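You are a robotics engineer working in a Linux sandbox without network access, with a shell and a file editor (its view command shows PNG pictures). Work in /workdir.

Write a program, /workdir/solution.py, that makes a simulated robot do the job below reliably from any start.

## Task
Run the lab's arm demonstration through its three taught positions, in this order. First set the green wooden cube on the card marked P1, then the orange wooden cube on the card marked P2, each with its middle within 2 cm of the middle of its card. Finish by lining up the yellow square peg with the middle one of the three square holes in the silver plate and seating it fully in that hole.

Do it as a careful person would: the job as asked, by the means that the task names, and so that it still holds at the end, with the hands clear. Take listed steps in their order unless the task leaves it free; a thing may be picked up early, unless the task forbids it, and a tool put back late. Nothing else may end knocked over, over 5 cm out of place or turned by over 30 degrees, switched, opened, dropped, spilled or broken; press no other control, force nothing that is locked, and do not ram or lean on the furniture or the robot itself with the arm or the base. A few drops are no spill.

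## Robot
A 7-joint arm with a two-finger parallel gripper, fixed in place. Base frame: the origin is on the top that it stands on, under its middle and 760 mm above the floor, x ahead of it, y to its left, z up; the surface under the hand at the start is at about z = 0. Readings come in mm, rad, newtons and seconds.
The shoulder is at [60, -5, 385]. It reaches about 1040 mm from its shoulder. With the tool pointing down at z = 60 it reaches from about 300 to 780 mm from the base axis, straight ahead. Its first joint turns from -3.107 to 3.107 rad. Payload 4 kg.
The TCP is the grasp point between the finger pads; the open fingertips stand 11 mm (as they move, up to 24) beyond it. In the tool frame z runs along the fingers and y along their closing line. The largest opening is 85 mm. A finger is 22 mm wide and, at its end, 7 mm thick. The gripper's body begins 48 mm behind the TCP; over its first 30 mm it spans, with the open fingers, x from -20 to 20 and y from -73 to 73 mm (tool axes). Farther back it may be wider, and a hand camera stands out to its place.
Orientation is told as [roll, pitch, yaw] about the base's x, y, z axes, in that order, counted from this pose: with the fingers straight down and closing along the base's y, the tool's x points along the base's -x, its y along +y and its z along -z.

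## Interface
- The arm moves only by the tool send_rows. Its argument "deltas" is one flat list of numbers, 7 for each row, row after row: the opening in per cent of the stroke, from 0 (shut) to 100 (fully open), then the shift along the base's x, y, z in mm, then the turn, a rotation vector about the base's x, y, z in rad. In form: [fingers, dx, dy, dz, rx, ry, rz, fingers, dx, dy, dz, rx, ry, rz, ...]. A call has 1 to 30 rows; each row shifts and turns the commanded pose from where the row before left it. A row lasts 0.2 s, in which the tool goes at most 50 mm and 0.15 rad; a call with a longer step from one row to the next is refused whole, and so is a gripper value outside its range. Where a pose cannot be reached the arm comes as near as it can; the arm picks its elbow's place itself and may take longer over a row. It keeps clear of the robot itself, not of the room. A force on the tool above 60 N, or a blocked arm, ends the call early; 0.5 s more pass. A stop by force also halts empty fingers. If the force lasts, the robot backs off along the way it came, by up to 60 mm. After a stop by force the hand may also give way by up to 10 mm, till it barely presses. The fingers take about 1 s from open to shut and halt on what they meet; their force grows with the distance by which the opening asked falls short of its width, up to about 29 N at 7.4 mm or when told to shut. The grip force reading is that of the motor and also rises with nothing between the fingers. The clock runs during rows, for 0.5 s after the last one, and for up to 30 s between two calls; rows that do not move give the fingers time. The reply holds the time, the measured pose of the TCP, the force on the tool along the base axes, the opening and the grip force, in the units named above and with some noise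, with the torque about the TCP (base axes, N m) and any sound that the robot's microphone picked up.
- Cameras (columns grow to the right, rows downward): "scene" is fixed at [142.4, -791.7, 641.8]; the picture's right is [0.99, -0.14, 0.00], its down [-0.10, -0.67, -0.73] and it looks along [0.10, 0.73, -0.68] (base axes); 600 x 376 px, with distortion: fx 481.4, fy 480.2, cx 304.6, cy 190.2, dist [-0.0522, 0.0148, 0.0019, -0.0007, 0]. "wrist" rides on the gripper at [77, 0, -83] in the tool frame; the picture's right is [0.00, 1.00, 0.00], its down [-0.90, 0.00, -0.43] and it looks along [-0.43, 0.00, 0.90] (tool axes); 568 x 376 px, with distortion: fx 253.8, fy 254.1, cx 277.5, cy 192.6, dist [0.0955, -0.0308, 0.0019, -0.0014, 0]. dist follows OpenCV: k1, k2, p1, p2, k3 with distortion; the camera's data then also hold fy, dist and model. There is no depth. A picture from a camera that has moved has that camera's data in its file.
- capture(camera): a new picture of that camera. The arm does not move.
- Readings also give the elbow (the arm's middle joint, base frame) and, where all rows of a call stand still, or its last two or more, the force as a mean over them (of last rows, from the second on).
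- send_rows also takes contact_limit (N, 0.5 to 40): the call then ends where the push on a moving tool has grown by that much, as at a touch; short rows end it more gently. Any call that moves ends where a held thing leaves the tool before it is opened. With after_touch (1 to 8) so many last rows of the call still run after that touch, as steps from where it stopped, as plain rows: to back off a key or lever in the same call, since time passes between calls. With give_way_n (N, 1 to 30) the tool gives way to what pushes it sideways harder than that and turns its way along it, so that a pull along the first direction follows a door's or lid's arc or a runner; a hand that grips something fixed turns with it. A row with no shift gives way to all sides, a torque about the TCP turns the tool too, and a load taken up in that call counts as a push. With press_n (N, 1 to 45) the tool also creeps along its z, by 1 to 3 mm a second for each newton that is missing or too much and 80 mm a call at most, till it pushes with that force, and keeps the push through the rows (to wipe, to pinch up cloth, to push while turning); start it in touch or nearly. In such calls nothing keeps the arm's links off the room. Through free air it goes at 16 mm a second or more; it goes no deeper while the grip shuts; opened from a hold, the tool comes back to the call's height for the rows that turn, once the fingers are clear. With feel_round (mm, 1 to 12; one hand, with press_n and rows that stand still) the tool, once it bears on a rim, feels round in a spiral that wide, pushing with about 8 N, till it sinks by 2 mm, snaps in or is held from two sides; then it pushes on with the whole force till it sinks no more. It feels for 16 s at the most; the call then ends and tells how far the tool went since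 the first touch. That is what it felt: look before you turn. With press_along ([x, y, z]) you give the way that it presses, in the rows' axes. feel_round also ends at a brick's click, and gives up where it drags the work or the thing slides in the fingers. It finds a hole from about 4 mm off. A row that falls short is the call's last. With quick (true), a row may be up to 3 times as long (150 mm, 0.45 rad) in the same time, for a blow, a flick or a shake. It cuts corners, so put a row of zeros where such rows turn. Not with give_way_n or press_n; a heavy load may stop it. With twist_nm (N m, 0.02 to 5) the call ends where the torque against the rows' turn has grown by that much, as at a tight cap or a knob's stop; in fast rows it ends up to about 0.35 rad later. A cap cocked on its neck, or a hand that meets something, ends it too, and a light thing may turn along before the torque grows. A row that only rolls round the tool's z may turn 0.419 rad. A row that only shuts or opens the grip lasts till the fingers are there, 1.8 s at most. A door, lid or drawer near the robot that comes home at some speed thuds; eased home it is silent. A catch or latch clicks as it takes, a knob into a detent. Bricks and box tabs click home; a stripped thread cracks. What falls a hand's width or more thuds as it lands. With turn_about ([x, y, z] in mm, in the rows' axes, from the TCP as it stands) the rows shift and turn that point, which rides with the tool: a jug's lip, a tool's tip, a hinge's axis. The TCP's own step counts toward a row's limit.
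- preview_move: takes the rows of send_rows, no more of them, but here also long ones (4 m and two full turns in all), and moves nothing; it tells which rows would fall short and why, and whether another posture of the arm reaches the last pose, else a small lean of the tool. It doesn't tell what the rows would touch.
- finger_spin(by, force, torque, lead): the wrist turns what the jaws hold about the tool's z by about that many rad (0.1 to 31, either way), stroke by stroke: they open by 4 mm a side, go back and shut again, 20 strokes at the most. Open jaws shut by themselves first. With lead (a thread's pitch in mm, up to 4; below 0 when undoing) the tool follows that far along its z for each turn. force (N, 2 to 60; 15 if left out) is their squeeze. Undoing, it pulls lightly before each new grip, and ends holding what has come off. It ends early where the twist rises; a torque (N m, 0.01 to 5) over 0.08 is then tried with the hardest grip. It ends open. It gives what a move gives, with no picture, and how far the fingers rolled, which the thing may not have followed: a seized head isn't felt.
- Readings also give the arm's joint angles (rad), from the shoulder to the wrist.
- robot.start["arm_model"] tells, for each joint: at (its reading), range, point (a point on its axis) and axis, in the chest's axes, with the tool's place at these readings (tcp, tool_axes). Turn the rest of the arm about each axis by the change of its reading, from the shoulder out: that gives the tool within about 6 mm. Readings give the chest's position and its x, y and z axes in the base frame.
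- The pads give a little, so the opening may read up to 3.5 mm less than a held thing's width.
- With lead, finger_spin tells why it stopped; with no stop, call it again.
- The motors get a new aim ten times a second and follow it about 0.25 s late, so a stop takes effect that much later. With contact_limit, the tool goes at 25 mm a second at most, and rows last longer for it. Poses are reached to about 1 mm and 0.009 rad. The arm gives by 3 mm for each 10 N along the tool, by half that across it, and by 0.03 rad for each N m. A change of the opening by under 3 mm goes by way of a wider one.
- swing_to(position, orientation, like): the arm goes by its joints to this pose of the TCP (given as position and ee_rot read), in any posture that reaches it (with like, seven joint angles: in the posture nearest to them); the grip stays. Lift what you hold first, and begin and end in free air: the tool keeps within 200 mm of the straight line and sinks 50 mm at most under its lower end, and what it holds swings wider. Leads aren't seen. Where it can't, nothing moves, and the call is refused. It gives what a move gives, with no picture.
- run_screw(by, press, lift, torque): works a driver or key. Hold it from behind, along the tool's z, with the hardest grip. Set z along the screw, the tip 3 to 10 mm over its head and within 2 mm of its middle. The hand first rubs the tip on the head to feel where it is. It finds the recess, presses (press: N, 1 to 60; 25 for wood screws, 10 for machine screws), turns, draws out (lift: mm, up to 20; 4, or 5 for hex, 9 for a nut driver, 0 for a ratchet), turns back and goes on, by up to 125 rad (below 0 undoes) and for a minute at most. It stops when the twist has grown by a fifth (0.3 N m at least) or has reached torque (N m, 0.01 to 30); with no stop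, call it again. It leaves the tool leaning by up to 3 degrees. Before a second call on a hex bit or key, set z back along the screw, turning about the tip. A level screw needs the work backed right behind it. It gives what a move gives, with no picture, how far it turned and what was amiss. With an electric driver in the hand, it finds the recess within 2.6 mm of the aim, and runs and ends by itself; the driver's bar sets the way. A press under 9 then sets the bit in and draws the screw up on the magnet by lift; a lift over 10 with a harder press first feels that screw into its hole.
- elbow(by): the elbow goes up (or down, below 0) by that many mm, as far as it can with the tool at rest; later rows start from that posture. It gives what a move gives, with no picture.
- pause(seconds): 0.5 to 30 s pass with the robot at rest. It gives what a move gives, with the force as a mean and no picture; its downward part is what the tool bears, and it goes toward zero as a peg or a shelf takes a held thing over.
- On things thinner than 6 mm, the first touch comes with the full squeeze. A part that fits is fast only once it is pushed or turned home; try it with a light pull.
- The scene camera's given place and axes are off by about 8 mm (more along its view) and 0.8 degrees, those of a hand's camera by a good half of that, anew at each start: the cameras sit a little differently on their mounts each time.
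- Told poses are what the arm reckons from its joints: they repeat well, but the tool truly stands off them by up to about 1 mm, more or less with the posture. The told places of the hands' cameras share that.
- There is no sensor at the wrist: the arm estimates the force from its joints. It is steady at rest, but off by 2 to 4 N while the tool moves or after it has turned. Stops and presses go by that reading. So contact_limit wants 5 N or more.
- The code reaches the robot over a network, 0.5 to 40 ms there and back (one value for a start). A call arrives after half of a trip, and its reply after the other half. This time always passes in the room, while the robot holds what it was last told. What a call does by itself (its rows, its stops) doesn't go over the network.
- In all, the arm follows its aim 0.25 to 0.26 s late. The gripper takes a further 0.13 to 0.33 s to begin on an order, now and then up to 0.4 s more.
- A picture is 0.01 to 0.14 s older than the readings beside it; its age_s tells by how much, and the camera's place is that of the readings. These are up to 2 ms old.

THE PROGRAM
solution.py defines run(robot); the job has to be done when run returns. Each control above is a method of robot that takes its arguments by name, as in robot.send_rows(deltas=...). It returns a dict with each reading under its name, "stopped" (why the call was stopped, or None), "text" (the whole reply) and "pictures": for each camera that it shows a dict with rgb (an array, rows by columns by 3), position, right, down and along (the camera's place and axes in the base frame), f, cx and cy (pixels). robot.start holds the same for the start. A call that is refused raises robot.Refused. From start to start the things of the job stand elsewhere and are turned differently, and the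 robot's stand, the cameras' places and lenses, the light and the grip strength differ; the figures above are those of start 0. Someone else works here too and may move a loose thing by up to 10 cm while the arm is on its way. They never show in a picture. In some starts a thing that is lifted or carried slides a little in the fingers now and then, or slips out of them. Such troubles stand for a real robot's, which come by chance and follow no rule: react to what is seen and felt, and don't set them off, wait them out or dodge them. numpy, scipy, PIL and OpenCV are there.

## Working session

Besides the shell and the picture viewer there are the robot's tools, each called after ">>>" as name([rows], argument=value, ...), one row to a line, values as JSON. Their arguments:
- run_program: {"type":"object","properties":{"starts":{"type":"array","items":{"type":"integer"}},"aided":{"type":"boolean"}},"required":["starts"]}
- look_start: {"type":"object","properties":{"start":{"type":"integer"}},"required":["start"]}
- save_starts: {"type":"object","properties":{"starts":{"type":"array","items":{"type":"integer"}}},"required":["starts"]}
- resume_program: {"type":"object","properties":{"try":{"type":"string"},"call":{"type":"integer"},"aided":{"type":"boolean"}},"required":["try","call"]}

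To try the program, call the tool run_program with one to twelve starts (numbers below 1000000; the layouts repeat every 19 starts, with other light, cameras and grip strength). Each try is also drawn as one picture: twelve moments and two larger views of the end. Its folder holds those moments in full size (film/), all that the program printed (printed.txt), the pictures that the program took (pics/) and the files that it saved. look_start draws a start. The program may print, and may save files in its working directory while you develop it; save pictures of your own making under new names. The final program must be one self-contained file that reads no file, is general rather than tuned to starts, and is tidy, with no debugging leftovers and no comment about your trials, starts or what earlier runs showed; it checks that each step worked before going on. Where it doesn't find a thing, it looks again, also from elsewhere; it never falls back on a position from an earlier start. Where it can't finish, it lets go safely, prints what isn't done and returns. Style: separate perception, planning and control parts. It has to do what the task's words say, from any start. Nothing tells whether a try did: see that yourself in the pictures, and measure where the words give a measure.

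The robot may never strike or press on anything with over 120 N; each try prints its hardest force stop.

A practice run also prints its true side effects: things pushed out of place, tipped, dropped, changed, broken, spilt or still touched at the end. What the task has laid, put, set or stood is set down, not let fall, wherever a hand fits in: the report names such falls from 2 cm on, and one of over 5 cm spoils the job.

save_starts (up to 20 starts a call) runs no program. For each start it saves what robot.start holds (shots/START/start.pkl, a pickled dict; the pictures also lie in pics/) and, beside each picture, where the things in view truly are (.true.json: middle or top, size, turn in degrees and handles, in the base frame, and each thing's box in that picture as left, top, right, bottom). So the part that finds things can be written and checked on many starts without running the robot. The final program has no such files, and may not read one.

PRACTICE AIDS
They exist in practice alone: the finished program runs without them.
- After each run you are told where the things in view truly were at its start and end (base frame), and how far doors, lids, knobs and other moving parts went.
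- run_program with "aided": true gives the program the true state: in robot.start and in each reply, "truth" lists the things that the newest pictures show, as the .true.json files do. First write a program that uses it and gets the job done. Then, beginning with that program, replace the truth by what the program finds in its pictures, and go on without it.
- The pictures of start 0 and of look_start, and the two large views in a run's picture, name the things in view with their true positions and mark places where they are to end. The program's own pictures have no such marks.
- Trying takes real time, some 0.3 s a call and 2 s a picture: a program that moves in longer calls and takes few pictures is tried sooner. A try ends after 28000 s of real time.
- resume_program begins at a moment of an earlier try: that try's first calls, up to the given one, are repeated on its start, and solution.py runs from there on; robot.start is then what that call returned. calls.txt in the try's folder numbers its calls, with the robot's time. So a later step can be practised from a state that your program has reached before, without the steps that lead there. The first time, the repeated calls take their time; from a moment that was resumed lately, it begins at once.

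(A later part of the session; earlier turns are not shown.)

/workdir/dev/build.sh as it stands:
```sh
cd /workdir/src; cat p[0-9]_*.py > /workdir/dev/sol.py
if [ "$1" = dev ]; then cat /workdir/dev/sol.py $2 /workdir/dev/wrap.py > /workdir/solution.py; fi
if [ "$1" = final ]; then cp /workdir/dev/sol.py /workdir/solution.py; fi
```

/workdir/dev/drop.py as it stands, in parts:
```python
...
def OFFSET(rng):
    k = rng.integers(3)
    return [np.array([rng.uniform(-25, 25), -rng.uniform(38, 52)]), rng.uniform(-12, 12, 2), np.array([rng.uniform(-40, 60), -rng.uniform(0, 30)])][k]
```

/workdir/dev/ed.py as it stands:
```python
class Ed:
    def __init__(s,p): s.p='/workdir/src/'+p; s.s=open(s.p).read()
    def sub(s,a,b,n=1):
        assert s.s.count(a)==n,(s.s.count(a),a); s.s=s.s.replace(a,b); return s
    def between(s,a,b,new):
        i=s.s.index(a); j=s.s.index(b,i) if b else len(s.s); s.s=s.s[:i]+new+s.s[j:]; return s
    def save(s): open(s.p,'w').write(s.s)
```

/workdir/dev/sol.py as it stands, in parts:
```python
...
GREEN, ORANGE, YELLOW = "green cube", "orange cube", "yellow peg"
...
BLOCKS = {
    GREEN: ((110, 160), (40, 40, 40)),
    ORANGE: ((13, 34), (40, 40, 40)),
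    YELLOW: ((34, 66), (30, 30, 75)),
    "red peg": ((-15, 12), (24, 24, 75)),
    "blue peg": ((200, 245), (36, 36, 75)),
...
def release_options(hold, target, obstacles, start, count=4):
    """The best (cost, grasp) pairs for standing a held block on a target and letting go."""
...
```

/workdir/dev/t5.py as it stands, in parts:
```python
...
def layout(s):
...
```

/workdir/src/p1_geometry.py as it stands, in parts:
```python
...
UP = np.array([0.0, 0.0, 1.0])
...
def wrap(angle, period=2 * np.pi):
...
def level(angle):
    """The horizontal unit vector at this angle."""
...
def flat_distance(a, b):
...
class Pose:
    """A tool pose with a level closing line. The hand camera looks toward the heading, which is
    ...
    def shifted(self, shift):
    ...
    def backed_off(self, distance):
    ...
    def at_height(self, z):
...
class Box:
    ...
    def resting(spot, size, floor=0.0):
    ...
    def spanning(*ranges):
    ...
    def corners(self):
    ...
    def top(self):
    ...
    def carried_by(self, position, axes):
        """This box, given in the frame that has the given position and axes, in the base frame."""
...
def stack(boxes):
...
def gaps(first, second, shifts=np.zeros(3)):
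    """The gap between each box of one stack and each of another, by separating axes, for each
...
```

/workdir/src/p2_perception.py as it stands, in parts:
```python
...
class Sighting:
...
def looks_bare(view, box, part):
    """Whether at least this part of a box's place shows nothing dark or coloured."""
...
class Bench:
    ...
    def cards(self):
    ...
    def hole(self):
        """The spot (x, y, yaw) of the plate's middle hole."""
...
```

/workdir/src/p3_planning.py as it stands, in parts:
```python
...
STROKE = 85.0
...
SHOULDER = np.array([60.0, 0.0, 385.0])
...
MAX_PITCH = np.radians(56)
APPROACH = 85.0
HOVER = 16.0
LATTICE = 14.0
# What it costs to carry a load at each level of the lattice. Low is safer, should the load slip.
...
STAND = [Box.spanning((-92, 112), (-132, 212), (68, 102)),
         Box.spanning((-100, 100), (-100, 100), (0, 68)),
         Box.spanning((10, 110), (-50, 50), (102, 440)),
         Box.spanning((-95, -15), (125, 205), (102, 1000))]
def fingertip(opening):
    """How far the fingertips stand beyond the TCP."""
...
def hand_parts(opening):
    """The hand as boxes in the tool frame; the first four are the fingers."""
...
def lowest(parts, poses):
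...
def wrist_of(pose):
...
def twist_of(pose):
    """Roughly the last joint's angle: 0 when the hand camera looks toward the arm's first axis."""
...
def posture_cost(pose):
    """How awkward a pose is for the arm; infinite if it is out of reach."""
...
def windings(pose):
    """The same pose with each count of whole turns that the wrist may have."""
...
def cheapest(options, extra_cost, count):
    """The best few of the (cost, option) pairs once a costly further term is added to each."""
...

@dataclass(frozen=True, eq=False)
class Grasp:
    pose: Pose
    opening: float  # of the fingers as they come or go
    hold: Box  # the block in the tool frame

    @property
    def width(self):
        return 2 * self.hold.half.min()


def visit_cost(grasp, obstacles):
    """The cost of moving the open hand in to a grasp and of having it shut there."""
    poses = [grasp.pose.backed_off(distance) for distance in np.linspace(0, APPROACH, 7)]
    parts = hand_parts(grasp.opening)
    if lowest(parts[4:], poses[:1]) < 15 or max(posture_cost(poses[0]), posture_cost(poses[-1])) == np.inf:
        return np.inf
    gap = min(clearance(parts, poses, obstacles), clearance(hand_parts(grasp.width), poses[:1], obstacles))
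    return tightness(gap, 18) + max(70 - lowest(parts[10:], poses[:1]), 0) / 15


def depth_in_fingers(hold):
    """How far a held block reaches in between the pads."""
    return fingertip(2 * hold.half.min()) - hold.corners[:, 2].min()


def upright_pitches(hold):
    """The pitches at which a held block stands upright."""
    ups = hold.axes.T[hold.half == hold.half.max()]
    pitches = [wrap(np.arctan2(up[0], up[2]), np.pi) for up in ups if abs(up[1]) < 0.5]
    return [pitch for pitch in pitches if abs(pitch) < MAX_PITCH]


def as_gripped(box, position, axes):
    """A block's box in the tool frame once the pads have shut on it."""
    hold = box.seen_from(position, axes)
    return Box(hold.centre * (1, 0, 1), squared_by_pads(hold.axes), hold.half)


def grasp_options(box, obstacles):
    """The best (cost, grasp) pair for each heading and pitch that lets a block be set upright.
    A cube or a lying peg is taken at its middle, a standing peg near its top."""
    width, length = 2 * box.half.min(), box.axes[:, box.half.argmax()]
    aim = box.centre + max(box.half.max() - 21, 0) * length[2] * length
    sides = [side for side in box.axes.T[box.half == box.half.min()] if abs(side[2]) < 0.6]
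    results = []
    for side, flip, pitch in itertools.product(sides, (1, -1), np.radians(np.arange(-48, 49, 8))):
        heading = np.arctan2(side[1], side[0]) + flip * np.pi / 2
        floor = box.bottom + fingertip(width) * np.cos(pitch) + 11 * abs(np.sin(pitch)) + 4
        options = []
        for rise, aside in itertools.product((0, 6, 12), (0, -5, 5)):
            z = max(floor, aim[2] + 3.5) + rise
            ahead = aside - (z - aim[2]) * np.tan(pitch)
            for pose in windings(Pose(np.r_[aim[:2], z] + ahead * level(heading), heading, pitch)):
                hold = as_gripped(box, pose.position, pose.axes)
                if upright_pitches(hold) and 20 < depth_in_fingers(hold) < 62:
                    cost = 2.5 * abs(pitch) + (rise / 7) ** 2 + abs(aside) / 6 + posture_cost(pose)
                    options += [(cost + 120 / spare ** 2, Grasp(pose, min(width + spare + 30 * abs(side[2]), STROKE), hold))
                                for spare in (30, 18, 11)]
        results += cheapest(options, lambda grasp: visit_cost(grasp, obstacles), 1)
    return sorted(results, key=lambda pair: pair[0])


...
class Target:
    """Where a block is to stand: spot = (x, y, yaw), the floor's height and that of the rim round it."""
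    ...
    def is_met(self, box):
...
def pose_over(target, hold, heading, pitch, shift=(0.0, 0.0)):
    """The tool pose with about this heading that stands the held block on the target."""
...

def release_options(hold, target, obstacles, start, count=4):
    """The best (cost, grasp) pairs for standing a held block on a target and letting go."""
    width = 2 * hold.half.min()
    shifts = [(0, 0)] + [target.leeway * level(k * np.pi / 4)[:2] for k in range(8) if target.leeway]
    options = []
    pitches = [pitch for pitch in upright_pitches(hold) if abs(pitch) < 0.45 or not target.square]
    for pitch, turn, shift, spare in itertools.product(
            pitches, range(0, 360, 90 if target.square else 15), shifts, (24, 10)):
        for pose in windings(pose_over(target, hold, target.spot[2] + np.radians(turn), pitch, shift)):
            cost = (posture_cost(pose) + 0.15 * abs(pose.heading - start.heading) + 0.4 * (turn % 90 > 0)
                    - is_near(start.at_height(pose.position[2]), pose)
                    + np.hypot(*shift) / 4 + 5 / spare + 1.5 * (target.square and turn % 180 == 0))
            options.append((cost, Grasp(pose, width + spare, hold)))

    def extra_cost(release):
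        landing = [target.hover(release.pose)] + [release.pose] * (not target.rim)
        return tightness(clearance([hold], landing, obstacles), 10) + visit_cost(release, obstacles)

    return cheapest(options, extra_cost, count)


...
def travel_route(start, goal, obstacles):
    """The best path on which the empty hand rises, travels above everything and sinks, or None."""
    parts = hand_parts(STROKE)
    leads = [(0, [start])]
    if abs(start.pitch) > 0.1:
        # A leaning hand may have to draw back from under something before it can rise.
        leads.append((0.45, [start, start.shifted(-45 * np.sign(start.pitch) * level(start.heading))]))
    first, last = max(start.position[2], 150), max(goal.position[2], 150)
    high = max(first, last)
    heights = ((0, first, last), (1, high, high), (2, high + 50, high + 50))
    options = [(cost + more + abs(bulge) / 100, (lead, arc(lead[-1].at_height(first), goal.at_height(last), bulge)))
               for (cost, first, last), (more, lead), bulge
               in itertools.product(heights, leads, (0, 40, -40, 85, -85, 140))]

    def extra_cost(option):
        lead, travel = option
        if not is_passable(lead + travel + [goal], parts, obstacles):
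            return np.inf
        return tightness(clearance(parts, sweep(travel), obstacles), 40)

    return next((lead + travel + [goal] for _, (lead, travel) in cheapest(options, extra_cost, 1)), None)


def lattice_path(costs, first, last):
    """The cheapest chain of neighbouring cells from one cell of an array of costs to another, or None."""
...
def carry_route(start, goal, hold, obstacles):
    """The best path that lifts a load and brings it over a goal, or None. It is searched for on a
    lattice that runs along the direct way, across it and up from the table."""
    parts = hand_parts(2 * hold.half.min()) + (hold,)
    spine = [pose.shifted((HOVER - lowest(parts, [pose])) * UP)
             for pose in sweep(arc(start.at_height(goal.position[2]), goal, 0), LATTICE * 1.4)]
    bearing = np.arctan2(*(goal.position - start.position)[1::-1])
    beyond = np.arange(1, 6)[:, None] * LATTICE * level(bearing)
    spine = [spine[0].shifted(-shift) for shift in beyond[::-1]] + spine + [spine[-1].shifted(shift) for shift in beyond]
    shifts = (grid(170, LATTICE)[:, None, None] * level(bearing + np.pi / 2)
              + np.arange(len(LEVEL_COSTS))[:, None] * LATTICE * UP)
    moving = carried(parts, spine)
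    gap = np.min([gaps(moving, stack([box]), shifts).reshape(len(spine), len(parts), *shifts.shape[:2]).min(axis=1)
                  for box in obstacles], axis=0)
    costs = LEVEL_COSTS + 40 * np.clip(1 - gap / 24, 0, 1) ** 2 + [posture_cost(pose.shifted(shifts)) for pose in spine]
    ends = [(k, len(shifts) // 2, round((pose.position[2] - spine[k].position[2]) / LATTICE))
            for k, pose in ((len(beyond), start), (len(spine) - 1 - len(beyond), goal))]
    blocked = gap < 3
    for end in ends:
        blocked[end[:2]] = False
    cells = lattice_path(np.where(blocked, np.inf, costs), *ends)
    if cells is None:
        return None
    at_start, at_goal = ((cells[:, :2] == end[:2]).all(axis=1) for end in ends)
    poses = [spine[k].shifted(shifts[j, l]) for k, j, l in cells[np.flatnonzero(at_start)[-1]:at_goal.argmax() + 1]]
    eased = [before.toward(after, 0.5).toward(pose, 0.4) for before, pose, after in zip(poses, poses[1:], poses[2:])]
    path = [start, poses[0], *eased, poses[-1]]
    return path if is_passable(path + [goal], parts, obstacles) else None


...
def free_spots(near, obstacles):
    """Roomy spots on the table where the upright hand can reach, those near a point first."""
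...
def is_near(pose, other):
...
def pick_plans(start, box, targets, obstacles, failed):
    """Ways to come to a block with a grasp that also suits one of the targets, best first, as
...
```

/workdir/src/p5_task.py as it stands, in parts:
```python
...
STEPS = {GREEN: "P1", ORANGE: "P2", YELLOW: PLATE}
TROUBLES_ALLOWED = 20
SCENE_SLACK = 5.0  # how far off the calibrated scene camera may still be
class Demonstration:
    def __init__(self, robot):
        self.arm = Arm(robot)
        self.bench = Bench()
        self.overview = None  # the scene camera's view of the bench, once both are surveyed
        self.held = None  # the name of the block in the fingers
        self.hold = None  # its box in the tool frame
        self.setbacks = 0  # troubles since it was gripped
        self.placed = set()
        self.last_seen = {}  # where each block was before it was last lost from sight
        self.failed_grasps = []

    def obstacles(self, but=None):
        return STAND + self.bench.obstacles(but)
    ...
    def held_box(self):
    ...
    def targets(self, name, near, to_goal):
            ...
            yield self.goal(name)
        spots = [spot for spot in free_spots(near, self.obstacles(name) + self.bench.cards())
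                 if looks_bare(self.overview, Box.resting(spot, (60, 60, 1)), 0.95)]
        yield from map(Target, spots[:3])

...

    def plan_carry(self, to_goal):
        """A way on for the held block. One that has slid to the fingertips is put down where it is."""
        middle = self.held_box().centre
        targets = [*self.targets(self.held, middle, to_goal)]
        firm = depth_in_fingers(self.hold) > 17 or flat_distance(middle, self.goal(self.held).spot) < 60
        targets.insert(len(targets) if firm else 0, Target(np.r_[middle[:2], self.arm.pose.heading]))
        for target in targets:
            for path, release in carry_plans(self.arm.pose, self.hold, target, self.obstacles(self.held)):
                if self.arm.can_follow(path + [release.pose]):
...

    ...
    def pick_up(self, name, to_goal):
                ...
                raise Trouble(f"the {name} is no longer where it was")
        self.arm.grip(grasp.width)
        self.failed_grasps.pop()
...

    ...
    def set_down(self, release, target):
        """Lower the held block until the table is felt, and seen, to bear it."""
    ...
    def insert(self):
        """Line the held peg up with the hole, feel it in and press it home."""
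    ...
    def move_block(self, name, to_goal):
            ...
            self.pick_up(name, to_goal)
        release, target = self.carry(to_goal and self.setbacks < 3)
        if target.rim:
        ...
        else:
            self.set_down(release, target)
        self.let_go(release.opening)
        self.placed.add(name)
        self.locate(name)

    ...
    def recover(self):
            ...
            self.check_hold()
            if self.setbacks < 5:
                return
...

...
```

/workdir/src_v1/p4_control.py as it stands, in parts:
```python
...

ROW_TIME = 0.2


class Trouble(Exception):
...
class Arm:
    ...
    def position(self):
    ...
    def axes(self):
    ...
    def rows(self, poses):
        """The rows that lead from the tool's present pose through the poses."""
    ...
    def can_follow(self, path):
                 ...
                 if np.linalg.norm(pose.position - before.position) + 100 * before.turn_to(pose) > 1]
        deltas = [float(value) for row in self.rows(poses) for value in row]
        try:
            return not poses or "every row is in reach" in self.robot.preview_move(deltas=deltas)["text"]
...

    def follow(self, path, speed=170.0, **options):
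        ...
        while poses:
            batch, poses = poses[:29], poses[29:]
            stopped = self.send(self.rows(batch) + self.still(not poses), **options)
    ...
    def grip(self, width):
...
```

```bash
cd /workdir; f() { sed -n '/TESTDROP/,$p' runs/$1/log.txt | sed -E "s/\('(cube40|peg24|peg36)', \([^)]*\), -?[0-9]+, [0-9]+\) ?//g" | grep -v "truth *$" | cut -c1-190; }; f 014_start43 | sed -n '/^\[68 /,/^\[105 /p' | head -60; echo; f 014_start50 | sed -n '/^\[70 /,$p' | grep -v "  \. " | head -40
```

```text
[68 93s] > carry True
[70 98s]       . 18 [186.5, -482.0, 72.1] [-0.005, 0.201, 0.323] 30.1 [1.2, 0.0, -1.1] [-0.944, 0.937, 0.4, 1.693, -0.222, 0.569, -1.442]
[71 98s]    truth ('peg30', (174, -486, 37), -71, 47)
[71 98s] SLID [ 7.1  0.3 36.2] change [ 7.4  0.3 18.1] -7.3 world [ 173.  -486.4   38.1] bottom 1.2
[71 98s] Trouble: there is no clear way to carry the yellow peg
[71 98s] > recover
[72 98s]    held [ 7.3 -0.  35.9] change [ 0.1 -0.3 -0.3] 0.0 world [ 173.  -486.7   38.3] bottom 1.4
[72 98s] > carry True
[72 98s] Trouble: there is no clear way to carry the yellow peg
[72 98s] > recover
[73 98s]    truth ('peg30', (174, -487, 37), -71, 47)
[73 98s]    held [ 7.2 -0.1 35.9] change [-0.1 -0.1 -0. ] 0.0 world [ 173.1 -486.8   38.3] bottom 1.4
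[73 98s] > carry True
[73 98s] Trouble: there is no clear way to carry the yellow peg
[73 98s] > recover
[74 98s]    held [ 7.2 -0.1 35.8] change [ 0.   0.  -0.1] 0.0 world [ 173.1 -486.7   38.4] bottom 1.5
[74 98s] > carry False
[74 98s] Trouble: there is no clear way to carry the yellow peg
[74 98s] > recover
[75 98s]    held [ 7.1 -0.  36.2] change [-0.1  0.   0.4] 0.0 world [ 173.1 -486.7   38. ] bottom 1.1
[75 98s] > carry False
[75 98s] Trouble: there is no clear way to carry the yellow peg
[75 98s] > recover
[76 98s]    held [ 7.3 -0.  36. ] change [ 0.2 -0.  -0.3] 0.0 world [ 173.  -486.7   38.3] bottom 1.4
[77 101s]       ! 16 [186.8, -482.7, 71.3] [0.004, 0.197, 0.316] 30.1 [-0.7, 0.8, -0.9] stopped in row 3: the force on the tool changed by as much as was asked; the commanded pos
[78 103s]       . 3 [187.0, -481.8, 71.3] [0.004, 0.197, 0.316] 44.4 [-1.8, -1.1, -0.3] [-0.946, 0.942, 0.4, 1.681, -0.225, 0.586, -1.443]
[79 105s]       . 9 [202.0, -476.8, 155.3] [0.004, 0.197, 0.316] 44.4 [-1.6, -0.9, -1.0] [-0.873, 0.791, 0.469, 1.658, -0.188, 0.77, -1.473]
[80 105s]    truth ('peg30', (176, -485, 15), -71, 90)
[80 105s]    block yellow peg [ 175.5 -485.    15. ] 19 doubt 6.5 scene
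[81 105s] > pick_up yellow peg True
[83 108s]       . 3 [202.0, -476.7, 154.9] [-0.002, 0.199, 0.319] 85.0 [-1.2, 1.0, -0.3] [-0.871, 0.789, 0.469, 1.667, -0.187, 0.757, -1.47]
[84 112s]       . 17 [112.2, -505.5, 93.4] [0.007, -0.696, 0.325] 85.0 [-1.9, 0.8, 0.5] [-1.819, 1.124, -0.024, 1.299, -0.593, 1.206, -0.656]
[87 115s]       . 3 [112.2, -505.5, 93.6] [0.007, -0.696, 0.325] 59.8 [-1.8, -0.1, -0.1] [-1.819, 1.122, -0.024, 1.299, -0.593, 1.206, -0.656]
[88 118s]       . 12 [143.7, -494.7, 56.0] [-0.004, -0.695, 0.323] 59.8 [-0.6, 1.4, 0.9] [-1.784, 1.166, -0.047, 1.368, -0.637, 1.08, -0.62]
[90 120s]       . 9 [165.4, -488.6, 27.8] [0.004, -0.705, 0.326] 59.8 [-0.7, -1.4, 0.2] [-1.758, 1.22, -0.061, 1.368, -0.658, 1.033, -0.604]
[92 122s]       . 3 [165.3, -488.7, 28.1] [0.004, -0.705, 0.326] 30.1 [-1.0, -0.6, -0.3] [-1.758, 1.218, -0.061, 1.368, -0.656, 1.033, -0.606]
[93 122s] > carry True
[95 126s]       . 17 [180.2, -487.0, 72.7] [0.0, 0.253, 0.131] 30.1 [0.0, -1.6, -1.7] [-0.82, 1.018, 0.613, 1.623, -0.417, 0.707, -1.485]
[96 126s]    truth ('peg30', (176, -488, 56), -83, 35)
[96 126s]    held [ 1.2  0.5 16.8] change [ 1.7  0.5 -0.9] 0.0 world [ 174.9 -487.2   56.7] bottom 17.4
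[98 130s]       . 11 [143.7, -487.7, 65.3] [-0.005, 0.866, -0.003] 30.1 [2.2, -1.9, 2.6] [-0.559, 1.424, 0.916, 1.297, -0.209, 1.124, -1.963]
[99 130s]    truth ('peg30', (145, -488, 38), -90, 1)
[99 130s] SLID [-19.3   0.3  17. ] change [-20.5  -0.2   0.2] 2.3 world [ 143.3 -487.5   39.5] bottom 1.4
[101 131s]       . 4 [143.2, -487.5, 77.3] [-0.003, 0.867, -0.004] 30.1 [0.7, -2.8, -2.9] [-0.555, 1.403, 0.923, 1.307, -0.201, 1.131, -1.953]
[102 131s]    truth ('peg30', (145, -487, 50), -90, 1)
[102 131s]    held [-19.7   0.4  17. ] change [-0.3  0.1  0. ] -0.0 world [ 143.  -487.1   51.3] bottom 13.1
[104 133s]       . 4 [141.8, -487.3, 79.3] [0.007, 0.827, 0.0] 30.1 [1.8, -2.0, -2.1] [-0.569, 1.372, 0.913, 1.333, -0.213, 1.108, -1.927]
[105 133s]    truth ('peg30', (144, -487, 52), -90, 1)

[70 86s]    truth ('peg30', (280, -420, 72), 45, 0)
[70 86s]    held [-1.1  0.7 50. ] change [ 0.3  0.2 -0.1] 0.0 world [ 280.6 -420.8   71.8] bottom 34.2
[72 89s]       ! 19 [280.1, -421.2, 115.6] [-0.004, 0.003, -2.358] 30.0 [0.2, -0.8, 0.6] stopped in row 6: the force on the tool changed by as much as was asked; the commanded pos
[74 108s]       ! 5 [277.4, -420.2, 112.0] [0.018, -0.009, -2.341] 30.0 [3.5, -3.5, 5.3] the tool went since the first touch: [-3.0, 1.2, -3.6]
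[74 108s] Trouble: the peg did not find the hole
[74 108s] > recover
[75 108s]    truth ('peg30', (275, -425, 65), 46, 8)
[75 108s] SLID [-3.7  0.7 46.7] change [-2.6 -0.  -3.4] -6.6 world [ 275.6 -424.3   65.4] bottom 26.1
[75 108s] > carry True
[79 111s]    truth ('peg30', (275, -425, 81), 46, 8)
[79 111s]    held [-4.7  1.  47.7] change [-0.9  0.3  1.1] -0.0 world [ 274.3 -425.2   80. ] bottom 40.9
[82 113s]    truth ('peg30', (280, -422, 83), 45, 3)
[82 113s]    held [-4.6  0.9 47.6] change [ 0.1 -0.1 -0.1] 0.0 world [ 280.1 -421.6   82.3] bottom 44.7
[83 113s] > insert
[85 115s]    truth ('peg30', (280, -422, 72), 45, 2)
[85 115s]    held [-4.3  1.  46.9] change [ 0.3  0.1 -0.7] 0.0 world [ 280.3 -421.    72.2] bottom 34.6
[87 118s]       ! 19 [279.1, -422.9, 112.8] [-0.003, 0.117, -2.358] 30.0 [-0.4, -0.3, 0.4] stopped in row 6: the force on the tool changed by as much as was asked; the commanded pos
[89 137s]       ! 5 [275.6, -425.4, 109.2] [0.007, 0.105, -2.339] 30.0 [0.9, -3.3, 5.6] the tool went since the first touch: [-3.5, -2.7, -3.4]
[89 137s] Trouble: the peg did not find the hole
[89 137s] > recover
[90 137s]    truth ('peg30', (276, -426, 65), 46, 4)
[90 137s] SLID [-4.6  0.7 43.7] change [-0.3 -0.3 -3.2] -3.5 world [ 276.3 -426.1   65.2] bottom 26.7
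[90 137s] > carry True
[94 140s]    truth ('peg30', (275, -425, 81), 46, 4)
[94 140s]    held [-4.6  0.6 44.1] change [-0.  -0.1  0.4] 0.0 world [ 275.3 -425.6   81.1] bottom 42.7
[97 142s]    truth ('peg30', (280, -421, 81), 45, 1)
[97 142s]    held [-5.1  0.7 44.2] change [-0.5  0.1  0.1] -0.0 world [ 280.4 -421.7   81.2] bottom 43.6
[98 142s] > insert
[100 144s]    truth ('peg30', (280, -422, 71), 45, 0)
[100 144s]    held [-5.1  0.7 44.3] change [0.  0.  0.1] -0.0 world [ 280.1 -422.    71.3] bottom 33.7
[102 147s]       ! 20 [277.2, -422.8, 109.7] [-0.005, 0.178, -2.356] 30.0 [-0.8, 0.6, 0.5] stopped in row 6: the force on the tool changed by as much as was asked; the commanded pos
[104 166s]       ! 5 [277.5, -419.8, 106.5] [0.019, 0.175, -2.346] 30.0 [1.9, -3.6, 6.1] the tool went since the first touch: [0.0, 3.1, -3.3]
[104 166s] Trouble: the peg did not find the hole
[104 166s] > recover
[105 166s]    truth ('peg30', (277, -422, 64), 45, 12)
[105 166s] SLID [-7.   0.9 41.6] change [-1.9  0.2 -2.7] -7.0 world [ 279.  -420.7   64.3] bottom 25.0
[105 166s] > carry False
[109 169s]    truth ('peg30', (277, -422, 83), 45, 11)
[109 169s] SLID [-8.2  0.8 39.5] change [-1.2 -0.1 -2.1] -4.7 world [ 277.3 -420.8   84.9] bottom 45.1
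[112 172s]    truth ('peg30', (201, -469, 66), 16, 4)
```

```bash
cd /workdir/dev; python3 - <<'EOF'
from ed import Ed
e=Ed('p3_planning.py')
e.sub('''
    @property
    def width(self):
        return 2 * self.hold.half.min()
''','')
e.sub('hand_parts(grasp.width)','hand_parts(grip_width(grasp.hold))')
e.between('def depth_in_fingers','def as_gripped','''def grip_width(hold):
    return 2 * hold.half[np.abs(hold.axes[1]).argmax()]


def pad_contact(hold):
    """The part of a pad's face that bears on a held block."""
    pad = np.mgrid[-10:10:6j, 0:1, -37:-1:13j].reshape(3, -1).T + fingertip(grip_width(hold)) * UP
    return (np.abs((pad - hold.centre) @ hold.axes) <= hold.half).all(axis=1).mean()


def standing_pitches(hold):
    """The pitches at which a held block would stand flat, and upright unless it is held by its ends."""
    halves = np.where(np.abs(hold.axes[1]) < 0.5, hold.half, 0)
    pitches = [wrap(np.arctan2(up[0], up[2]), np.pi) for up in hold.axes.T[halves == halves.max()]]
    return [pitch for pitch in pitches if abs(pitch) < MAX_PITCH]


''')
e.between('def grasp_options(','@dataclass(frozen=True, eq=False)\nclass Target','''def grasps_along(box, side, heading, pitch):
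    """The (cost, grasp) pairs that shut along one of a block's axes with this heading and pitch.
    A cube or a lying peg is taken at its middle, a standing peg near its top."""
    width, length = 2 * box.half[side], box.axes[:, box.half.argmax()]
    aim = box.centre + max(box.half.max() - 21, 0) * length[2] * length
    floor = box.bottom + fingertip(width) * np.cos(pitch) + 11 * abs(np.sin(pitch)) + 4
    for rise, aside in itertools.product((0, 6, 12), (0, -5, 5, -11, 11)):
        z = max(floor, aim[2] + 3.5) + rise
        ahead = aside - (z - aim[2]) * np.tan(pitch)
        for pose in windings(Pose(np.r_[aim[:2], z] + ahead * level(heading), heading, pitch)):
            hold = as_gripped(box, pose.position, pose.axes)
            if standing_pitches(hold) and pad_contact(hold) > 0.55 and hold.corners[:, 2].min() > -40:
                cost = posture_cost(pose) + 2.5 * abs(pitch) + (rise / 7) ** 2 + (aside / 6) ** 2
                cost += 8 * (box.half[side] > box.half.min())
                for spare in (30, 18, 11):
                    opening = min(width + spare + 30 * abs(box.axes[2, side]), STROKE)
                    yield cost + 120 / spare ** 2, Grasp(pose, opening, hold)


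def grasp_options(box, obstacles):
    """The best (cost, grasp) pair for each heading and pitch at which a block can be taken."""
    results = []
    for side, flip, pitch in itertools.product(range(3), (1, -1), np.radians(np.arange(-48, 49, 8))):
        if abs(box.axes[2, side]) < 0.6:
            heading = np.arctan2(box.axes[1, side], box.axes[0, side]) + flip * np.pi / 2
            results += cheapest(grasps_along(box, side, heading, pitch), lambda grasp: visit_cost(grasp, obstacles), 1)
    return results


''')
e.sub('''    width = 2 * hold.half.min()
    shifts''','''    width = grip_width(hold)
    shifts''')
e.sub('''    pitches = [pitch for pitch in upright_pitches(hold) if abs(pitch) < 0.45 or not target.square]
''','''    pitches = [pitch for pitch in standing_pitches(hold)
               if not target.square or (abs(pitch) < 0.45 and width == 2 * hold.half.min())]
''')
e.sub('Grasp(pose, width + spare, hold)','Grasp(pose, min(width + spare, STROKE), hold)')
e.sub('hand_parts(2 * hold.half.min())','hand_parts(grip_width(hold))')
e.save()
e=Ed('p4_control.py')
e.sub('''        deltas = [float(value) for row in self.rows(poses) for value in row]
''','''        thinned = poses[::-1][::len(poses) // ROWS_PER_CALL + 1][::-1]
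        deltas = [float(value) for row in self.rows(thinned) for value in row]
''')
e.sub('ROW_TIME = 0.2\n','ROW_TIME = 0.2\nROWS_PER_CALL = 30\n')
e.sub('poses[:29], poses[29:]','poses[:ROWS_PER_CALL - 1], poses[ROWS_PER_CALL - 1:]')
e.save()
e=Ed('p5_task.py')
e.sub('upright_pitches','standing_pitches')
e.sub('self.arm.grip(grasp.width)','self.arm.grip(grip_width(grasp.hold))')
e.between('    def plan_carry(self','            for path, release in carry_plans','''    def plan_carry(self, to_goal):
        """A way on for the held block. One that has slid to the fingertips is put down close by."""
        middle, goal = self.held_box().centre, self.goal(self.held)
        firm = pad_contact(self.hold) > 0.45 or (not goal.square and flat_distance(middle, goal.spot) < 60)
        targets = list(self.targets(self.held, middle, to_goal and firm))
        targets.insert(len(targets) if firm else 0, Target(np.r_[middle[:2], self.arm.pose.heading]))
        for target in targets:
''')
e.sub('self.setbacks < 3)','self.setbacks < 2)').sub('self.setbacks < 5:','self.setbacks < 4:').sub('TROUBLES_ALLOWED = 20','TROUBLES_ALLOWED = 30')
e.save()
EOF
sh build.sh; cat > t15.py <<'EOF'
from t5 import *
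import sys,pickle
mode,seed,count=sys.argv[1],int(sys.argv[2]),int(sys.argv[3])
rng=np.random.default_rng(seed); bad=0
for n in range(count):
    s=int(rng.integers(19)); B=layout(s); name=[GREEN,ORANGE,YELLOW][rng.integers(3)] if mode=='move' else YELLOW
    goals={GREEN:Target(B.spots['P1'],leeway=6),ORANGE:Target(B.spots['P2'],leeway=6),YELLOW:Target(B.hole(),6,28,True)}
    for o in goals:
        if o==name: break
        B.blocks[o]=Sighting(Box.resting(goals[o].spot,(40,40,40)),0,1,1)
    old=B.blocks[name].box; size=BLOCKS[name][1]
    while True:
        if mode=='move': spot=np.r_[old.centre[:2]+rng.uniform(30,100)*level(rng.uniform(0,7))[:2],old.yaw+rng.uniform(-.5,.5)]; box=Box.resting(spot,size)
        else:
            u=rng.uniform(); spot=np.r_[old.centre[:2]*u+B.hole()[:2]*(1-u)+rng.uniform(20,110)*level(rng.uniform(0,7))[:2],rng.uniform(0,7)]; box=Box.resting(spot,size[::-1])
        obs=STAND+B.obstacles(name); gap=gaps(stack([box]),stack([Box.spanning((-92,112),(-132,212),(0,102))]+obs)).min()
        if gap>(8 if mode=='move' else 1): break
    start=Pose(np.array([200,-350,200.]),3.4); out=[]; t0=time.time(); first=box
    for k in range(4):
        targets=[goals[name]]+[Target(p) for p in free_spots(box.centre,obs+B.cards())[:3]]
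        plan=next(pick_plans(start,box,targets,obs,[]),None)
        if not plan: out.append('NONE'); break
        path,g,on=plan; box=g.hold.carried_by(on[-1].position,on[-1].axes); start=on[-1].backed_off(85)
        out.append('p%d w%d h%d'%(np.degrees(g.pose.pitch),grip_width(g.hold),max(p.position[2] for p in on)-g.pose.position[2]))
        if goals[name].is_met(box): break
        ax=np.round(box.axes,6); sz=size if box.top>70 or name!=YELLOW else size[::-1]
        v=ax[:,box.half.argmax()] if sz!=size else ax[:,np.abs(ax[2]).argmin()]; box=Box.resting((*box.centre[:2],np.arctan2(v[1],v[0])),sz)
    ok=goals[name].is_met(box); bad+=not ok
    if not ok or len(out)>(1 if mode=='move' else 2) or time.time()-t0>15: print(s,name,first.centre[:2].round(),round(np.degrees(first.yaw)),'gap',round(gap),out,'ok' if ok else 'BAD',round(time.time()-t0),flush=True)
print(mode,'bad',bad,'of',count)
EOF
(timeout 560 python3 t15.py move 1 100 > m1.txt 2>&1 & timeout 560 python3 t15.py lie 1 50 > m2.txt 2>&1; wait); cat m1.txt m2.txt
```

```text
12 orange cube [ 449. -218.] -122 gap 9 ['NONE'] BAD 2
move bad 1 of 100
9 yellow peg [ 210. -470.] 132 gap 28 ['p0 w75 h16', 'p-40 w30 h43', 'p0 w30 h44'] ok 2
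8 yellow peg [ 338. -186.] -69 gap 43 ['p0 w75 h16', 'p-48 w30 h46', 'p0 w30 h44'] ok 2
13 yellow peg [ 351. -336.] 10 gap 31 ['p0 w75 h16', 'p0 w75 h16', 'p0 w75 h16', 'p0 w75 h16'] BAD 2
1 yellow peg [ 277. -302.] -27 gap 16 ['p-40 w75 h100', 'p40 w30 h43', 'p0 w30 h44'] ok 2
14 yellow peg [ 325. -351.] 98 gap 7 ['NONE'] BAD 0
6 yellow peg [ 375. -367.] -49 gap 13 ['NONE'] BAD 0
2 yellow peg [ 438. -326.] -83 gap 60 ['p0 w75 h16', 'p40 w30 h43', 'p0 w30 h44'] ok 2
7 yellow peg [ 287. -416.] -82 gap 16 ['p0 w75 h16', 'p-40 w30 h43', 'p0 w30 h44'] ok 2
11 yellow peg [ 378. -356.] 81 gap 37 ['p0 w75 h16', 'p-48 w30 h46', 'p0 w30 h44'] ok 2
7 yellow peg [ 437. -319.] 122 gap 15 ['NONE'] BAD 0
18 yellow peg [ 325. -314.] -89 gap 6 ['p8 w75 h58', 'p40 w30 h43', 'p0 w30 h44'] ok 2
0 yellow peg [ 412. -355.] -29 gap 51 ['p-40 w30 h43', 'NONE'] BAD 6
8 yellow peg [ 202. -255.] 136 gap 7 ['p-8 w75 h44', 'p40 w30 h43', 'p8 w30 h44'] ok 2
8 yellow peg [ 324. -181.] -36 gap 54 ['p0 w75 h16', 'p-48 w30 h46', 'p0 w30 h44'] ok 2
10 yellow peg [ 388. -258.] -29 gap 64 ['p0 w75 h16', 'p0 w75 h16', 'p0 w75 h16', 'p0 w75 h16'] BAD 2
6 yellow peg [ 340. -347.] -162 gap 6 ['NONE'] BAD 0
1 yellow peg [ 319. -246.] 151 gap 1 ['NONE'] BAD 0
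14 yellow peg [ 291. -291.] 8 gap 3 ['p16 w75 h30', 'p40 w30 h43', 'p0 w30 h44'] ok 2
8 yellow peg [ 317. -268.] 66 gap 4 ['p16 w75 h16', 'p-48 w30 h46', 'p0 w30 h44'] ok 2
14 yellow peg [ 311. -327.] -31 gap 13 ['NONE'] BAD 0
14 yellow peg [ 309. -323.] 115 gap 14 ['NONE'] BAD 0
15 yellow peg [ 223. -269.] 101 gap 29 ['p0 w75 h16', 'p0 w75 h16', 'p0 w75 h16', 'p0 w75 h16'] BAD 2
lie bad 11 of 50
```

```bash
cd /workdir/dev; cat > t16.py <<'EOF'
from t5 import *
def case(s,x,y,yaw,size=(75,30,30),name=YELLOW):
    B=layout(s)
    for o,c in ((GREEN,'P1'),(ORANGE,'P2')):
        if o==name: break
        B.blocks[o]=Sighting(Box.resting(B.spots[c],(40,40,40)),0,1,1)
    obs=STAND+B.obstacles(name); box=Box.resting((x,y,np.radians(yaw)),size)
    print('--',s,x,y,yaw,[(n[:3],tuple(map(int,b.box.centre[:2]))) for n,b in B.blocks.items() if n!=name and flat_distance(b.box.centre,box.centre)<200])
    spots=free_spots(box.centre,obs+B.cards())[:3]; print([p[:2].round() for p in spots])
    for c,g in sorted(grasp_options(box,obs),key=lambda p:p[0])[:40]:
        if grip_width(g.hold)>50 and abs(g.pose.pitch)>0.01: continue
        r=[release_options(g.hold,Target(p),obs,g.pose,1) for p in spots]
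        print('  %.1f p%d w%d hd%d'%(c,np.degrees(g.pose.pitch),grip_width(g.hold),np.degrees(g.pose.heading)),['%.1f'%o[0][0] if o else '-' for o in r])
if __name__=='__main__':
    case(10,388,-258,-29); case(13,351,-336,10); case(15,223,-269,101); case(14,311,-327,-31); case(6,375,-367,-49); case(7,437,-319,122)
EOF
python3 t16.py
```

```text
-- 10 388 -258 -29 [('blu', (528, -271)), ('red', (429, -172))]
[array([ 388., -258.]), array([ 388., -303.]), array([ 343., -258.])]
  6.4 p-40 w30 hd-29 ['3.4', '3.9', '3.4']
  6.7 p40 w30 hd151 ['1.5', '1.5', '1.5']
  8.3 p0 w75 hd61 ['-0.2', '0.4', '0.4']
  8.3 p0 w75 hd240 ['-0.2', '0.5', '0.4']
-- 13 351 -336 10 [('blu', (477, -322)), ('red', (378, -223))]
[array([ 351., -336.]), array([ 383., -304.]), array([ 281., -215.])]
  4.1 p-40 w30 hd190 ['4.0', '4.3', '3.5']
  7.2 p-48 w30 hd190 ['2.2', '2.6', '2.2']
  8.4 p40 w30 hd10 ['1.6', '1.8', '1.7']
  8.5 p0 w75 hd100 ['-0.6', '0.7', '0.5']
  9.0 p0 w75 hd280 ['-0.4', '1.0', '0.6']
-- 15 223 -269 101 [('gre', (74, -265)), ('ora', (145, -336)), ('red', (389, -212))]
[array([ 255., -237.]), array([ 223., -224.]), array([ 268., -191.])]
  9.0 p-40 w30 hd281 ['3.7', '3.7', '3.7']
  9.4 p40 w30 hd101 ['1.7', '1.7', '2.0']
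  9.5 p0 w75 hd191 ['0.3', '0.3', '0.3']
  9.6 p0 w75 hd11 ['0.5', '0.5', '0.5']
-- 14 311 -327 -31 [('ora', (145, -336)), ('blu', (377, -356)), ('red', (278, -257))]
[array([ 381., -206.]), array([ 432., -257.]), array([ 452., -186.])]
-- 6 375 -367 -49 [('red', (332, -311)), ('blu', (431, -410))]
[array([ 420., -289.]), array([ 445., -246.]), array([ 496., -297.])]
-- 7 437 -319 122 [('blu', (410, -247))]
[array([ 515., -274.]), array([ 482., -319.]), array([ 558., -249.])]
```

```bash
cd /workdir/dev; python3 - <<'EOF'
from ed import Ed
Ed('p3_planning.py').sub('cost += 8 * (box','cost += 30 * (box').save()
EOF
sh build.sh; cat > t17.py <<'EOF'
from t5 import *
B=layout(0)
for o,c in ((GREEN,'P1'),(ORANGE,'P2')): B.blocks[o]=Sighting(Box.resting(B.spots[c],(40,40,40)),0,1,1)
obs=STAND+B.obstacles(YELLOW); box=Box.resting((412,-355,np.radians(-29)),(75,30,30))
path,g,on=next(pick_plans(Pose(np.array([200,-350,200.]),3.4),box,[Target(p) for p in free_spots(box.centre,obs+B.cards())[:3]],obs,[]))
st=on[-1].backed_off(85); print(st, np.linalg.norm(wrist_of(st)-SHOULDER), posture_cost(st), posture_cost(st.at_height(150)), np.linalg.norm(wrist_of(st.at_height(150))-SHOULDER))
EOF
python3 t17.py
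```

```text
Pose(position=array([ 304.11195134, -302.79777043,  103.58047257]), heading=np.float64(-0.26179938779914913), pitch=np.float64(0.8726646259971647)) 255.36067261715542 1.9926327965231563 inf 244.41075853965796
```

```bash
cd /workdir/dev; python3 - <<'EOF'
from ed import Ed
e=Ed('p3_planning.py')
e.between('        # A leaning hand may have to draw back','    first, last = max','''        # A leaning hand may have to draw back from under something, or straighten, before it can rise.
        leads += [(0.45, [start, start.shifted(-45 * np.sign(start.pitch) * level(start.heading))]),
                  (0.6, [start, replace(start.shifted(25 * UP), pitch=0.4 * start.pitch)])]
''')
e.save()
EOF
sh build.sh; (timeout 560 python3 t15.py move 2 130 > m1.txt 2>&1 & timeout 560 python3 t15.py lie 2 80 > m2.txt 2>&1; wait); cat m1.txt; grep -v ok m2.txt
sed -i 's/-rng.uniform(38, 52)/rng.uniform(34, 50)/; s/-rng.uniform(0, 30)/rng.uniform(0, 30)/; s/rng.uniform(-12, 12, 2)/rng.uniform(-9, 9, 2)/' drop.py; sh build.sh dev /workdir/dev/drop.py
```

```text
Traceback (most recent call last):
  File "/workdir/dev/t15.py", line 21, in <module>
    plan=next(pick_plans(start,box,targets,obs,[]),None)
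  File "/workdir/dev/sol.py", line 1172, in pick_plans
    for onward, release in itertools.islice(carry_plans(grasp.pose, grasp.hold, target, obstacles), 2):
                           ~~~~~~~~~~~~~~~~^^^^^^^^^^^^^^^^^^^^^^^^^^^^^^^^^^^^^^^^^^^^^^^^^^^^^^^^^^^
  File "/workdir/dev/sol.py", line 1139, in carry_plans
    path = [start, lifted, above] if is_near(lifted, above) else carry_route(start, hover, hold, obstacles)
                                                                 ~~~~~~~~~~~^^^^^^^^^^^^^^^^^^^^^^^^^^^^^^^
  File "/workdir/dev/sol.py", line 1095, in carry_route
    poses = [spine[k].shifted(shifts[j, l]) for k, j, l in cells[np.flatnonzero(at_start)[-1]:at_goal.argmax() + 1]]
                                                                 ~~~~~~~~~~~~~~~~~~~~~~~~^^^^
IndexError: index -1 is out of bounds for axis 0 with size 0
11 yellow peg [ 367. -321.] 84 gap 54 ['p-40 w30 h43', 'NONE'] BAD 8
3 yellow peg [ 472. -233.] 103 gap 11 ['NONE'] BAD 0
4 yellow peg [ 199. -307.] 98 gap 13 ['p0 w75 h44', 'p0 w75 h16', 'p0 w75 h16', 'p0 w75 h16'] BAD 2
1 yellow peg [ 287. -301.] 89 gap 12 ['NONE'] BAD 0
9 yellow peg [ 328. -318.] 85 gap 28 ['p-40 w30 h39', 'NONE'] BAD 9
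3 yellow peg [ 333. -272.] 4 gap 14 ['p-40 w30 h43', 'NONE'] BAD 9
1 yellow peg [ 189. -452.] -87 gap 10 ['p0 w75 h16', 'p0 w75 h16', 'p0 w75 h16', 'p0 w75 h16'] BAD 2
4 yellow peg [ 303. -298.] 112 gap 14 ['NONE'] BAD 0
lie bad 8 of 80
```

```bash
cd /workdir/dev; python3 - <<'EOF'
from ed import Ed
e=Ed('p3_planning.py')
e.sub('''    blocked = gap < 3
    for end in ends:
        blocked[end[:2]] = False
    cells = lattice_path(np.where(blocked, np.inf, costs), *ends)
''','''    costs[gap < 3] = np.inf
    for end in ends:
        costs[end[:2]] = np.minimum(costs[end[:2]], 50)
    cells = lattice_path(costs, *ends)
''')
e.save()
EOF
sh build.sh; cat > t17.py <<'EOF'
from t5 import *
from t16 import case
for s,x,y,yaw in ((11,367,-321,84),(9,328,-318,85),(3,333,-272,4),(4,199,-307,98),(1,189,-452,-87)):
    B=layout(s)
    for o,c in ((GREEN,'P1'),(ORANGE,'P2')): B.blocks[o]=Sighting(Box.resting(B.spots[c],(40,40,40)),0,1,1)
    obs=STAND+B.obstacles(YELLOW); box=Box.resting((x,y,np.radians(yaw)),(75,30,30))
    path,g,on=next(pick_plans(Pose(np.array([200,-350,200.]),3.4),box,[Target(p) for p in free_spots(box.centre,obs+B.cards())[:3]],obs,[]))
    b=g.hold.carried_by(on[-1].position,on[-1].axes)
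    st=on[-1].backed_off(85); print(s,b.centre.round(),b.axes.round(2).tolist(), round(st.pitch,2), np.linalg.norm(wrist_of(st)-SHOULDER),twist_of(st))
    up=Pose(st.position*(1,1,0)+(0,0,200),st.heading); print('   route',travel_route(st,up,obs+[b]) is not None, len(grasp_options(b,obs)))
    if b.top<40: v=b.axes[:,0]; case(s,*b.centre[:2].round(),round(np.degrees(np.arctan2(v[1],v[0]))))
EOF
python3 t17.py
```

```text
11 [ 367. -321.   37.] [[-0.0, -0.26, -0.97], [0.0, -0.97, 0.26], [-1.0, 0.0, 0.0]] 0.87 252.87732854529344 -1.8390755340490674
   route False 50
9 [ 373. -318.   38.] [[0.0, -0.0, -1.0], [-0.0, -1.0, 0.0], [-1.0, 0.0, -0.0]] -0.87 328.4568584796214 1.5809388027474043
   route True 49
3 [ 365. -240.   37.] [[0.0, -0.0, -1.0], [0.0, 1.0, 0.0], [1.0, 0.0, 0.0]] 0.87 254.09863943205022 -1.5233442425476476
   route False 47
4 [ 122. -492.   15.] [[0.0, -1.0, 0.0], [1.0, 0.0, 0.0], [0.0, 0.0, 1.0]] 0.0 495.94135199398033 1.4544752388038313
   route True 24
-- 4 122.0 -492.0 90 [('ora', (145, -336))]
[array([ 122., -492.]), array([ 122., -537.]), array([  90., -524.])]
  30.3 p0 w75 hd180 ['-0.6', '0.4', '0.4']
  30.3 p0 w75 hd0 ['-0.6', '0.4', '0.4']
1 [ 157. -484.   15.] [[-0.0, 1.0, 0.0], [-1.0, -0.0, 0.0], [0.0, 0.0, 1.0]] 0.0 493.34677680170046 1.382526870668526
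   route True 24
-- 1 157.0 -484.0 -90 [('ora', (145, -336))]
[array([ 157., -484.]), array([ 125., -516.]), array([ 157., -529.])]
  6.3 p-40 w30 hd90 ['3.9', '3.9', '3.9']
  30.3 p0 w75 hd180 ['-0.6', '0.4', '0.4']
  30.3 p0 w75 hd0 ['-0.6', '0.4', '0.4']
```

```bash
cd /workdir/dev; python3 - <<'EOF'
from ed import Ed
e=Ed('p3_planning.py')
e.between('        # A leaning hand may have to draw back','    first, last = max','''        # A leaning hand may have to draw back from under something before it can rise.
        leads.append((0.45, [start, start.shifted(-45 * np.sign(start.pitch) * level(start.heading))]))
''')
e.sub('max(start.position[2], 150), max(goal.position[2], 150)','max(start.position[2], TRAVEL_HEIGHT), max(goal.position[2], TRAVEL_HEIGHT)')
e.sub('HOVER = 16.0\n','TRAVEL_HEIGHT = 150.0\nHOVER = 16.0\n')
e.sub('''    if lowest(parts[4:], poses[:1]) < 15 or max(posture_cost(poses[0]), posture_cost(poses[-1])) == np.inf:
''','''    way_out = (poses[-1], poses[-1].at_height(TRAVEL_HEIGHT + 10))
    if lowest(parts[4:], poses[:1]) < 15 or max(map(posture_cost, way_out)) == np.inf:
''')
e.between('def release_options(','    def extra_cost(release)','''def release_options(hold, target, obstacles, start, count=4):
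    """The best (cost, grasp) pairs for setting a held block on a target and letting go. A peg that
    is held by its ends is laid across the arm's reach, where it is easiest to stand up."""
    width = grip_width(hold)
    by_ends = width > 2 * hold.half.min()
    shifts = [(0, 0)] + [target.leeway * level(k * np.pi / 4)[:2] for k in range(8) if target.leeway]
    pitches = [pitch for pitch in standing_pitches(hold) if not (target.square and (by_ends or abs(pitch) > 0.45))]
    options = []
    for pitch, turn, shift in itertools.product(pitches, range(0, 360, 90 if target.square else 15), shifts):
        for pose in windings(pose_over(target, hold, target.spot[2] + np.radians(turn), pitch, shift)):
            cost = posture_cost(pose) + np.hypot(*shift) / 4 + 3 * by_ends * abs(np.sin(twist_of(pose)))
            cost += 0.15 * abs(pose.heading - start.heading) - is_near(start.at_height(pose.position[2]), pose)
            cost += 0.4 * (turn % 90 > 0) + 1.5 * (target.square and turn % 180 == 0)
            options += [(cost + 5 / spare, Grasp(pose, min(width + spare, STROKE), hold)) for spare in (24, 10)]

''')
e.save()
EOF
sh build.sh; (timeout 570 python3 t15.py move 2 130 > m1.txt 2>&1 & timeout 570 python3 t15.py lie 2 80 > m2.txt 2>&1; wait); cat m1.txt; grep -v ok m2.txt;  sh build.sh dev /workdir/dev/drop.py
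```

```text
move bad 0 of 130
3 yellow peg [ 472. -233.] 103 gap 11 ['NONE'] BAD 0
1 yellow peg [ 287. -301.] 89 gap 12 ['NONE'] BAD 0
13 yellow peg [ 432. -279.] 84 gap 10 ['p-8 w75 h30', 'p0 w75 h16', 'p0 w75 h16', 'p0 w75 h16'] BAD 2
4 yellow peg [ 303. -298.] 112 gap 14 ['NONE'] BAD 0
lie bad 4 of 80
```

```bash
cd /workdir/dev; cat > t17.py <<'EOF'
from t5 import *
from t16 import case
for s,x,y,yaw in ((13,432,-279,84),):
    B=layout(s)
    for o,c in ((GREEN,'P1'),(ORANGE,'P2')): B.blocks[o]=Sighting(Box.resting(B.spots[c],(40,40,40)),0,1,1)
    obs=STAND+B.obstacles(YELLOW); box=Box.resting((x,y,np.radians(yaw)),(75,30,30))
    for k in range(2):
        path,g,on=next(pick_plans(Pose(np.array([200,-350,200.]),3.4),box,[Target(p) for p in free_spots(box.centre,obs+B.cards())[:3]],obs,[]))
        b=g.hold.carried_by(on[-1].position,on[-1].axes)
        v=b.axes[:,0]; case(s,*b.centre[:2].round(),round(np.degrees(np.arctan2(v[1],v[0])))); box=b
EOF
python3 t17.py
```

```text
-- 13 477.0 -201.0 60 [('blu', (477, -322)), ('red', (378, -223))]
[array([ 477., -201.]), array([ 509., -169.]), array([ 477., -156.])]
  30.2 p0 w75 hd149 ['-0.1', '1.0', '1.0']
  31.5 p0 w75 hd330 ['1.2', '1.4', '1.3']
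-- 13 477.0 -201.0 60 [('blu', (477, -322)), ('red', (378, -223))]
[array([ 477., -201.]), array([ 509., -169.]), array([ 477., -156.])]
  30.2 p0 w75 hd149 ['-0.1', '1.0', '1.0']
  31.5 p0 w75 hd330 ['1.2', '1.4', '1.3']
```

```bash
cd /workdir/dev; python3 - <<'EOF'
from ed import Ed
e=Ed('p5_task.py')
e.sub('''        self.failed_grasps = []
''','''        self.failed_grasps = []
        self.used_spots = []  # where blocks have been put aside before
''')
e.between('        spots = [spot for spot in free_spots','        yield from map','''        taken = self.obstacles(name) + self.bench.cards() + [Box.resting(spot, (30, 30, 1)) for spot in self.used_spots]
        spots = [spot for spot in free_spots(near, taken) if looks_bare(self.overview, Box.resting(spot, (60, 60, 1)), 0.95)]
''')
e.sub('''            self.set_down(release, target)
''','''            self.set_down(release, target)
            self.used_spots.append(target.spot)
''').sub('where blocks have been put aside before','where blocks have been set down before')
e.save()
EOF
sh build.sh dev /workdir/dev/drop.py
cat > dr.sh <<'EOF'
for d in $(ls -d /workdir/runs/$1_start* | sort -t t -k3 -n); do echo "== $(basename $d)"; sed -n '/TESTDROP/,$p' $d/log.txt | awk '/TESTDROP/{t=1} /truth/{if(!t)next} /truth.*peg30/{t=0} /Trouble/{t=1} {print}' | grep -E "TESTD|Trouble|truth|block yellow|Done|Not done|EXC|SLID|HELD|preview" | sed -E "s/\('(cube40|peg24|peg36)', \([^)]*\), -?[0-9]+, [0-9]+\) ?//g" | grep -v -E "truth *$|test drop|not yet in" | awk '{k=$3$4$5$6$7$8; if(k!=p)print; p=k}' | cut -c1-170 | head -${2:-12}; done
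EOF
```

```text
(no output)
```

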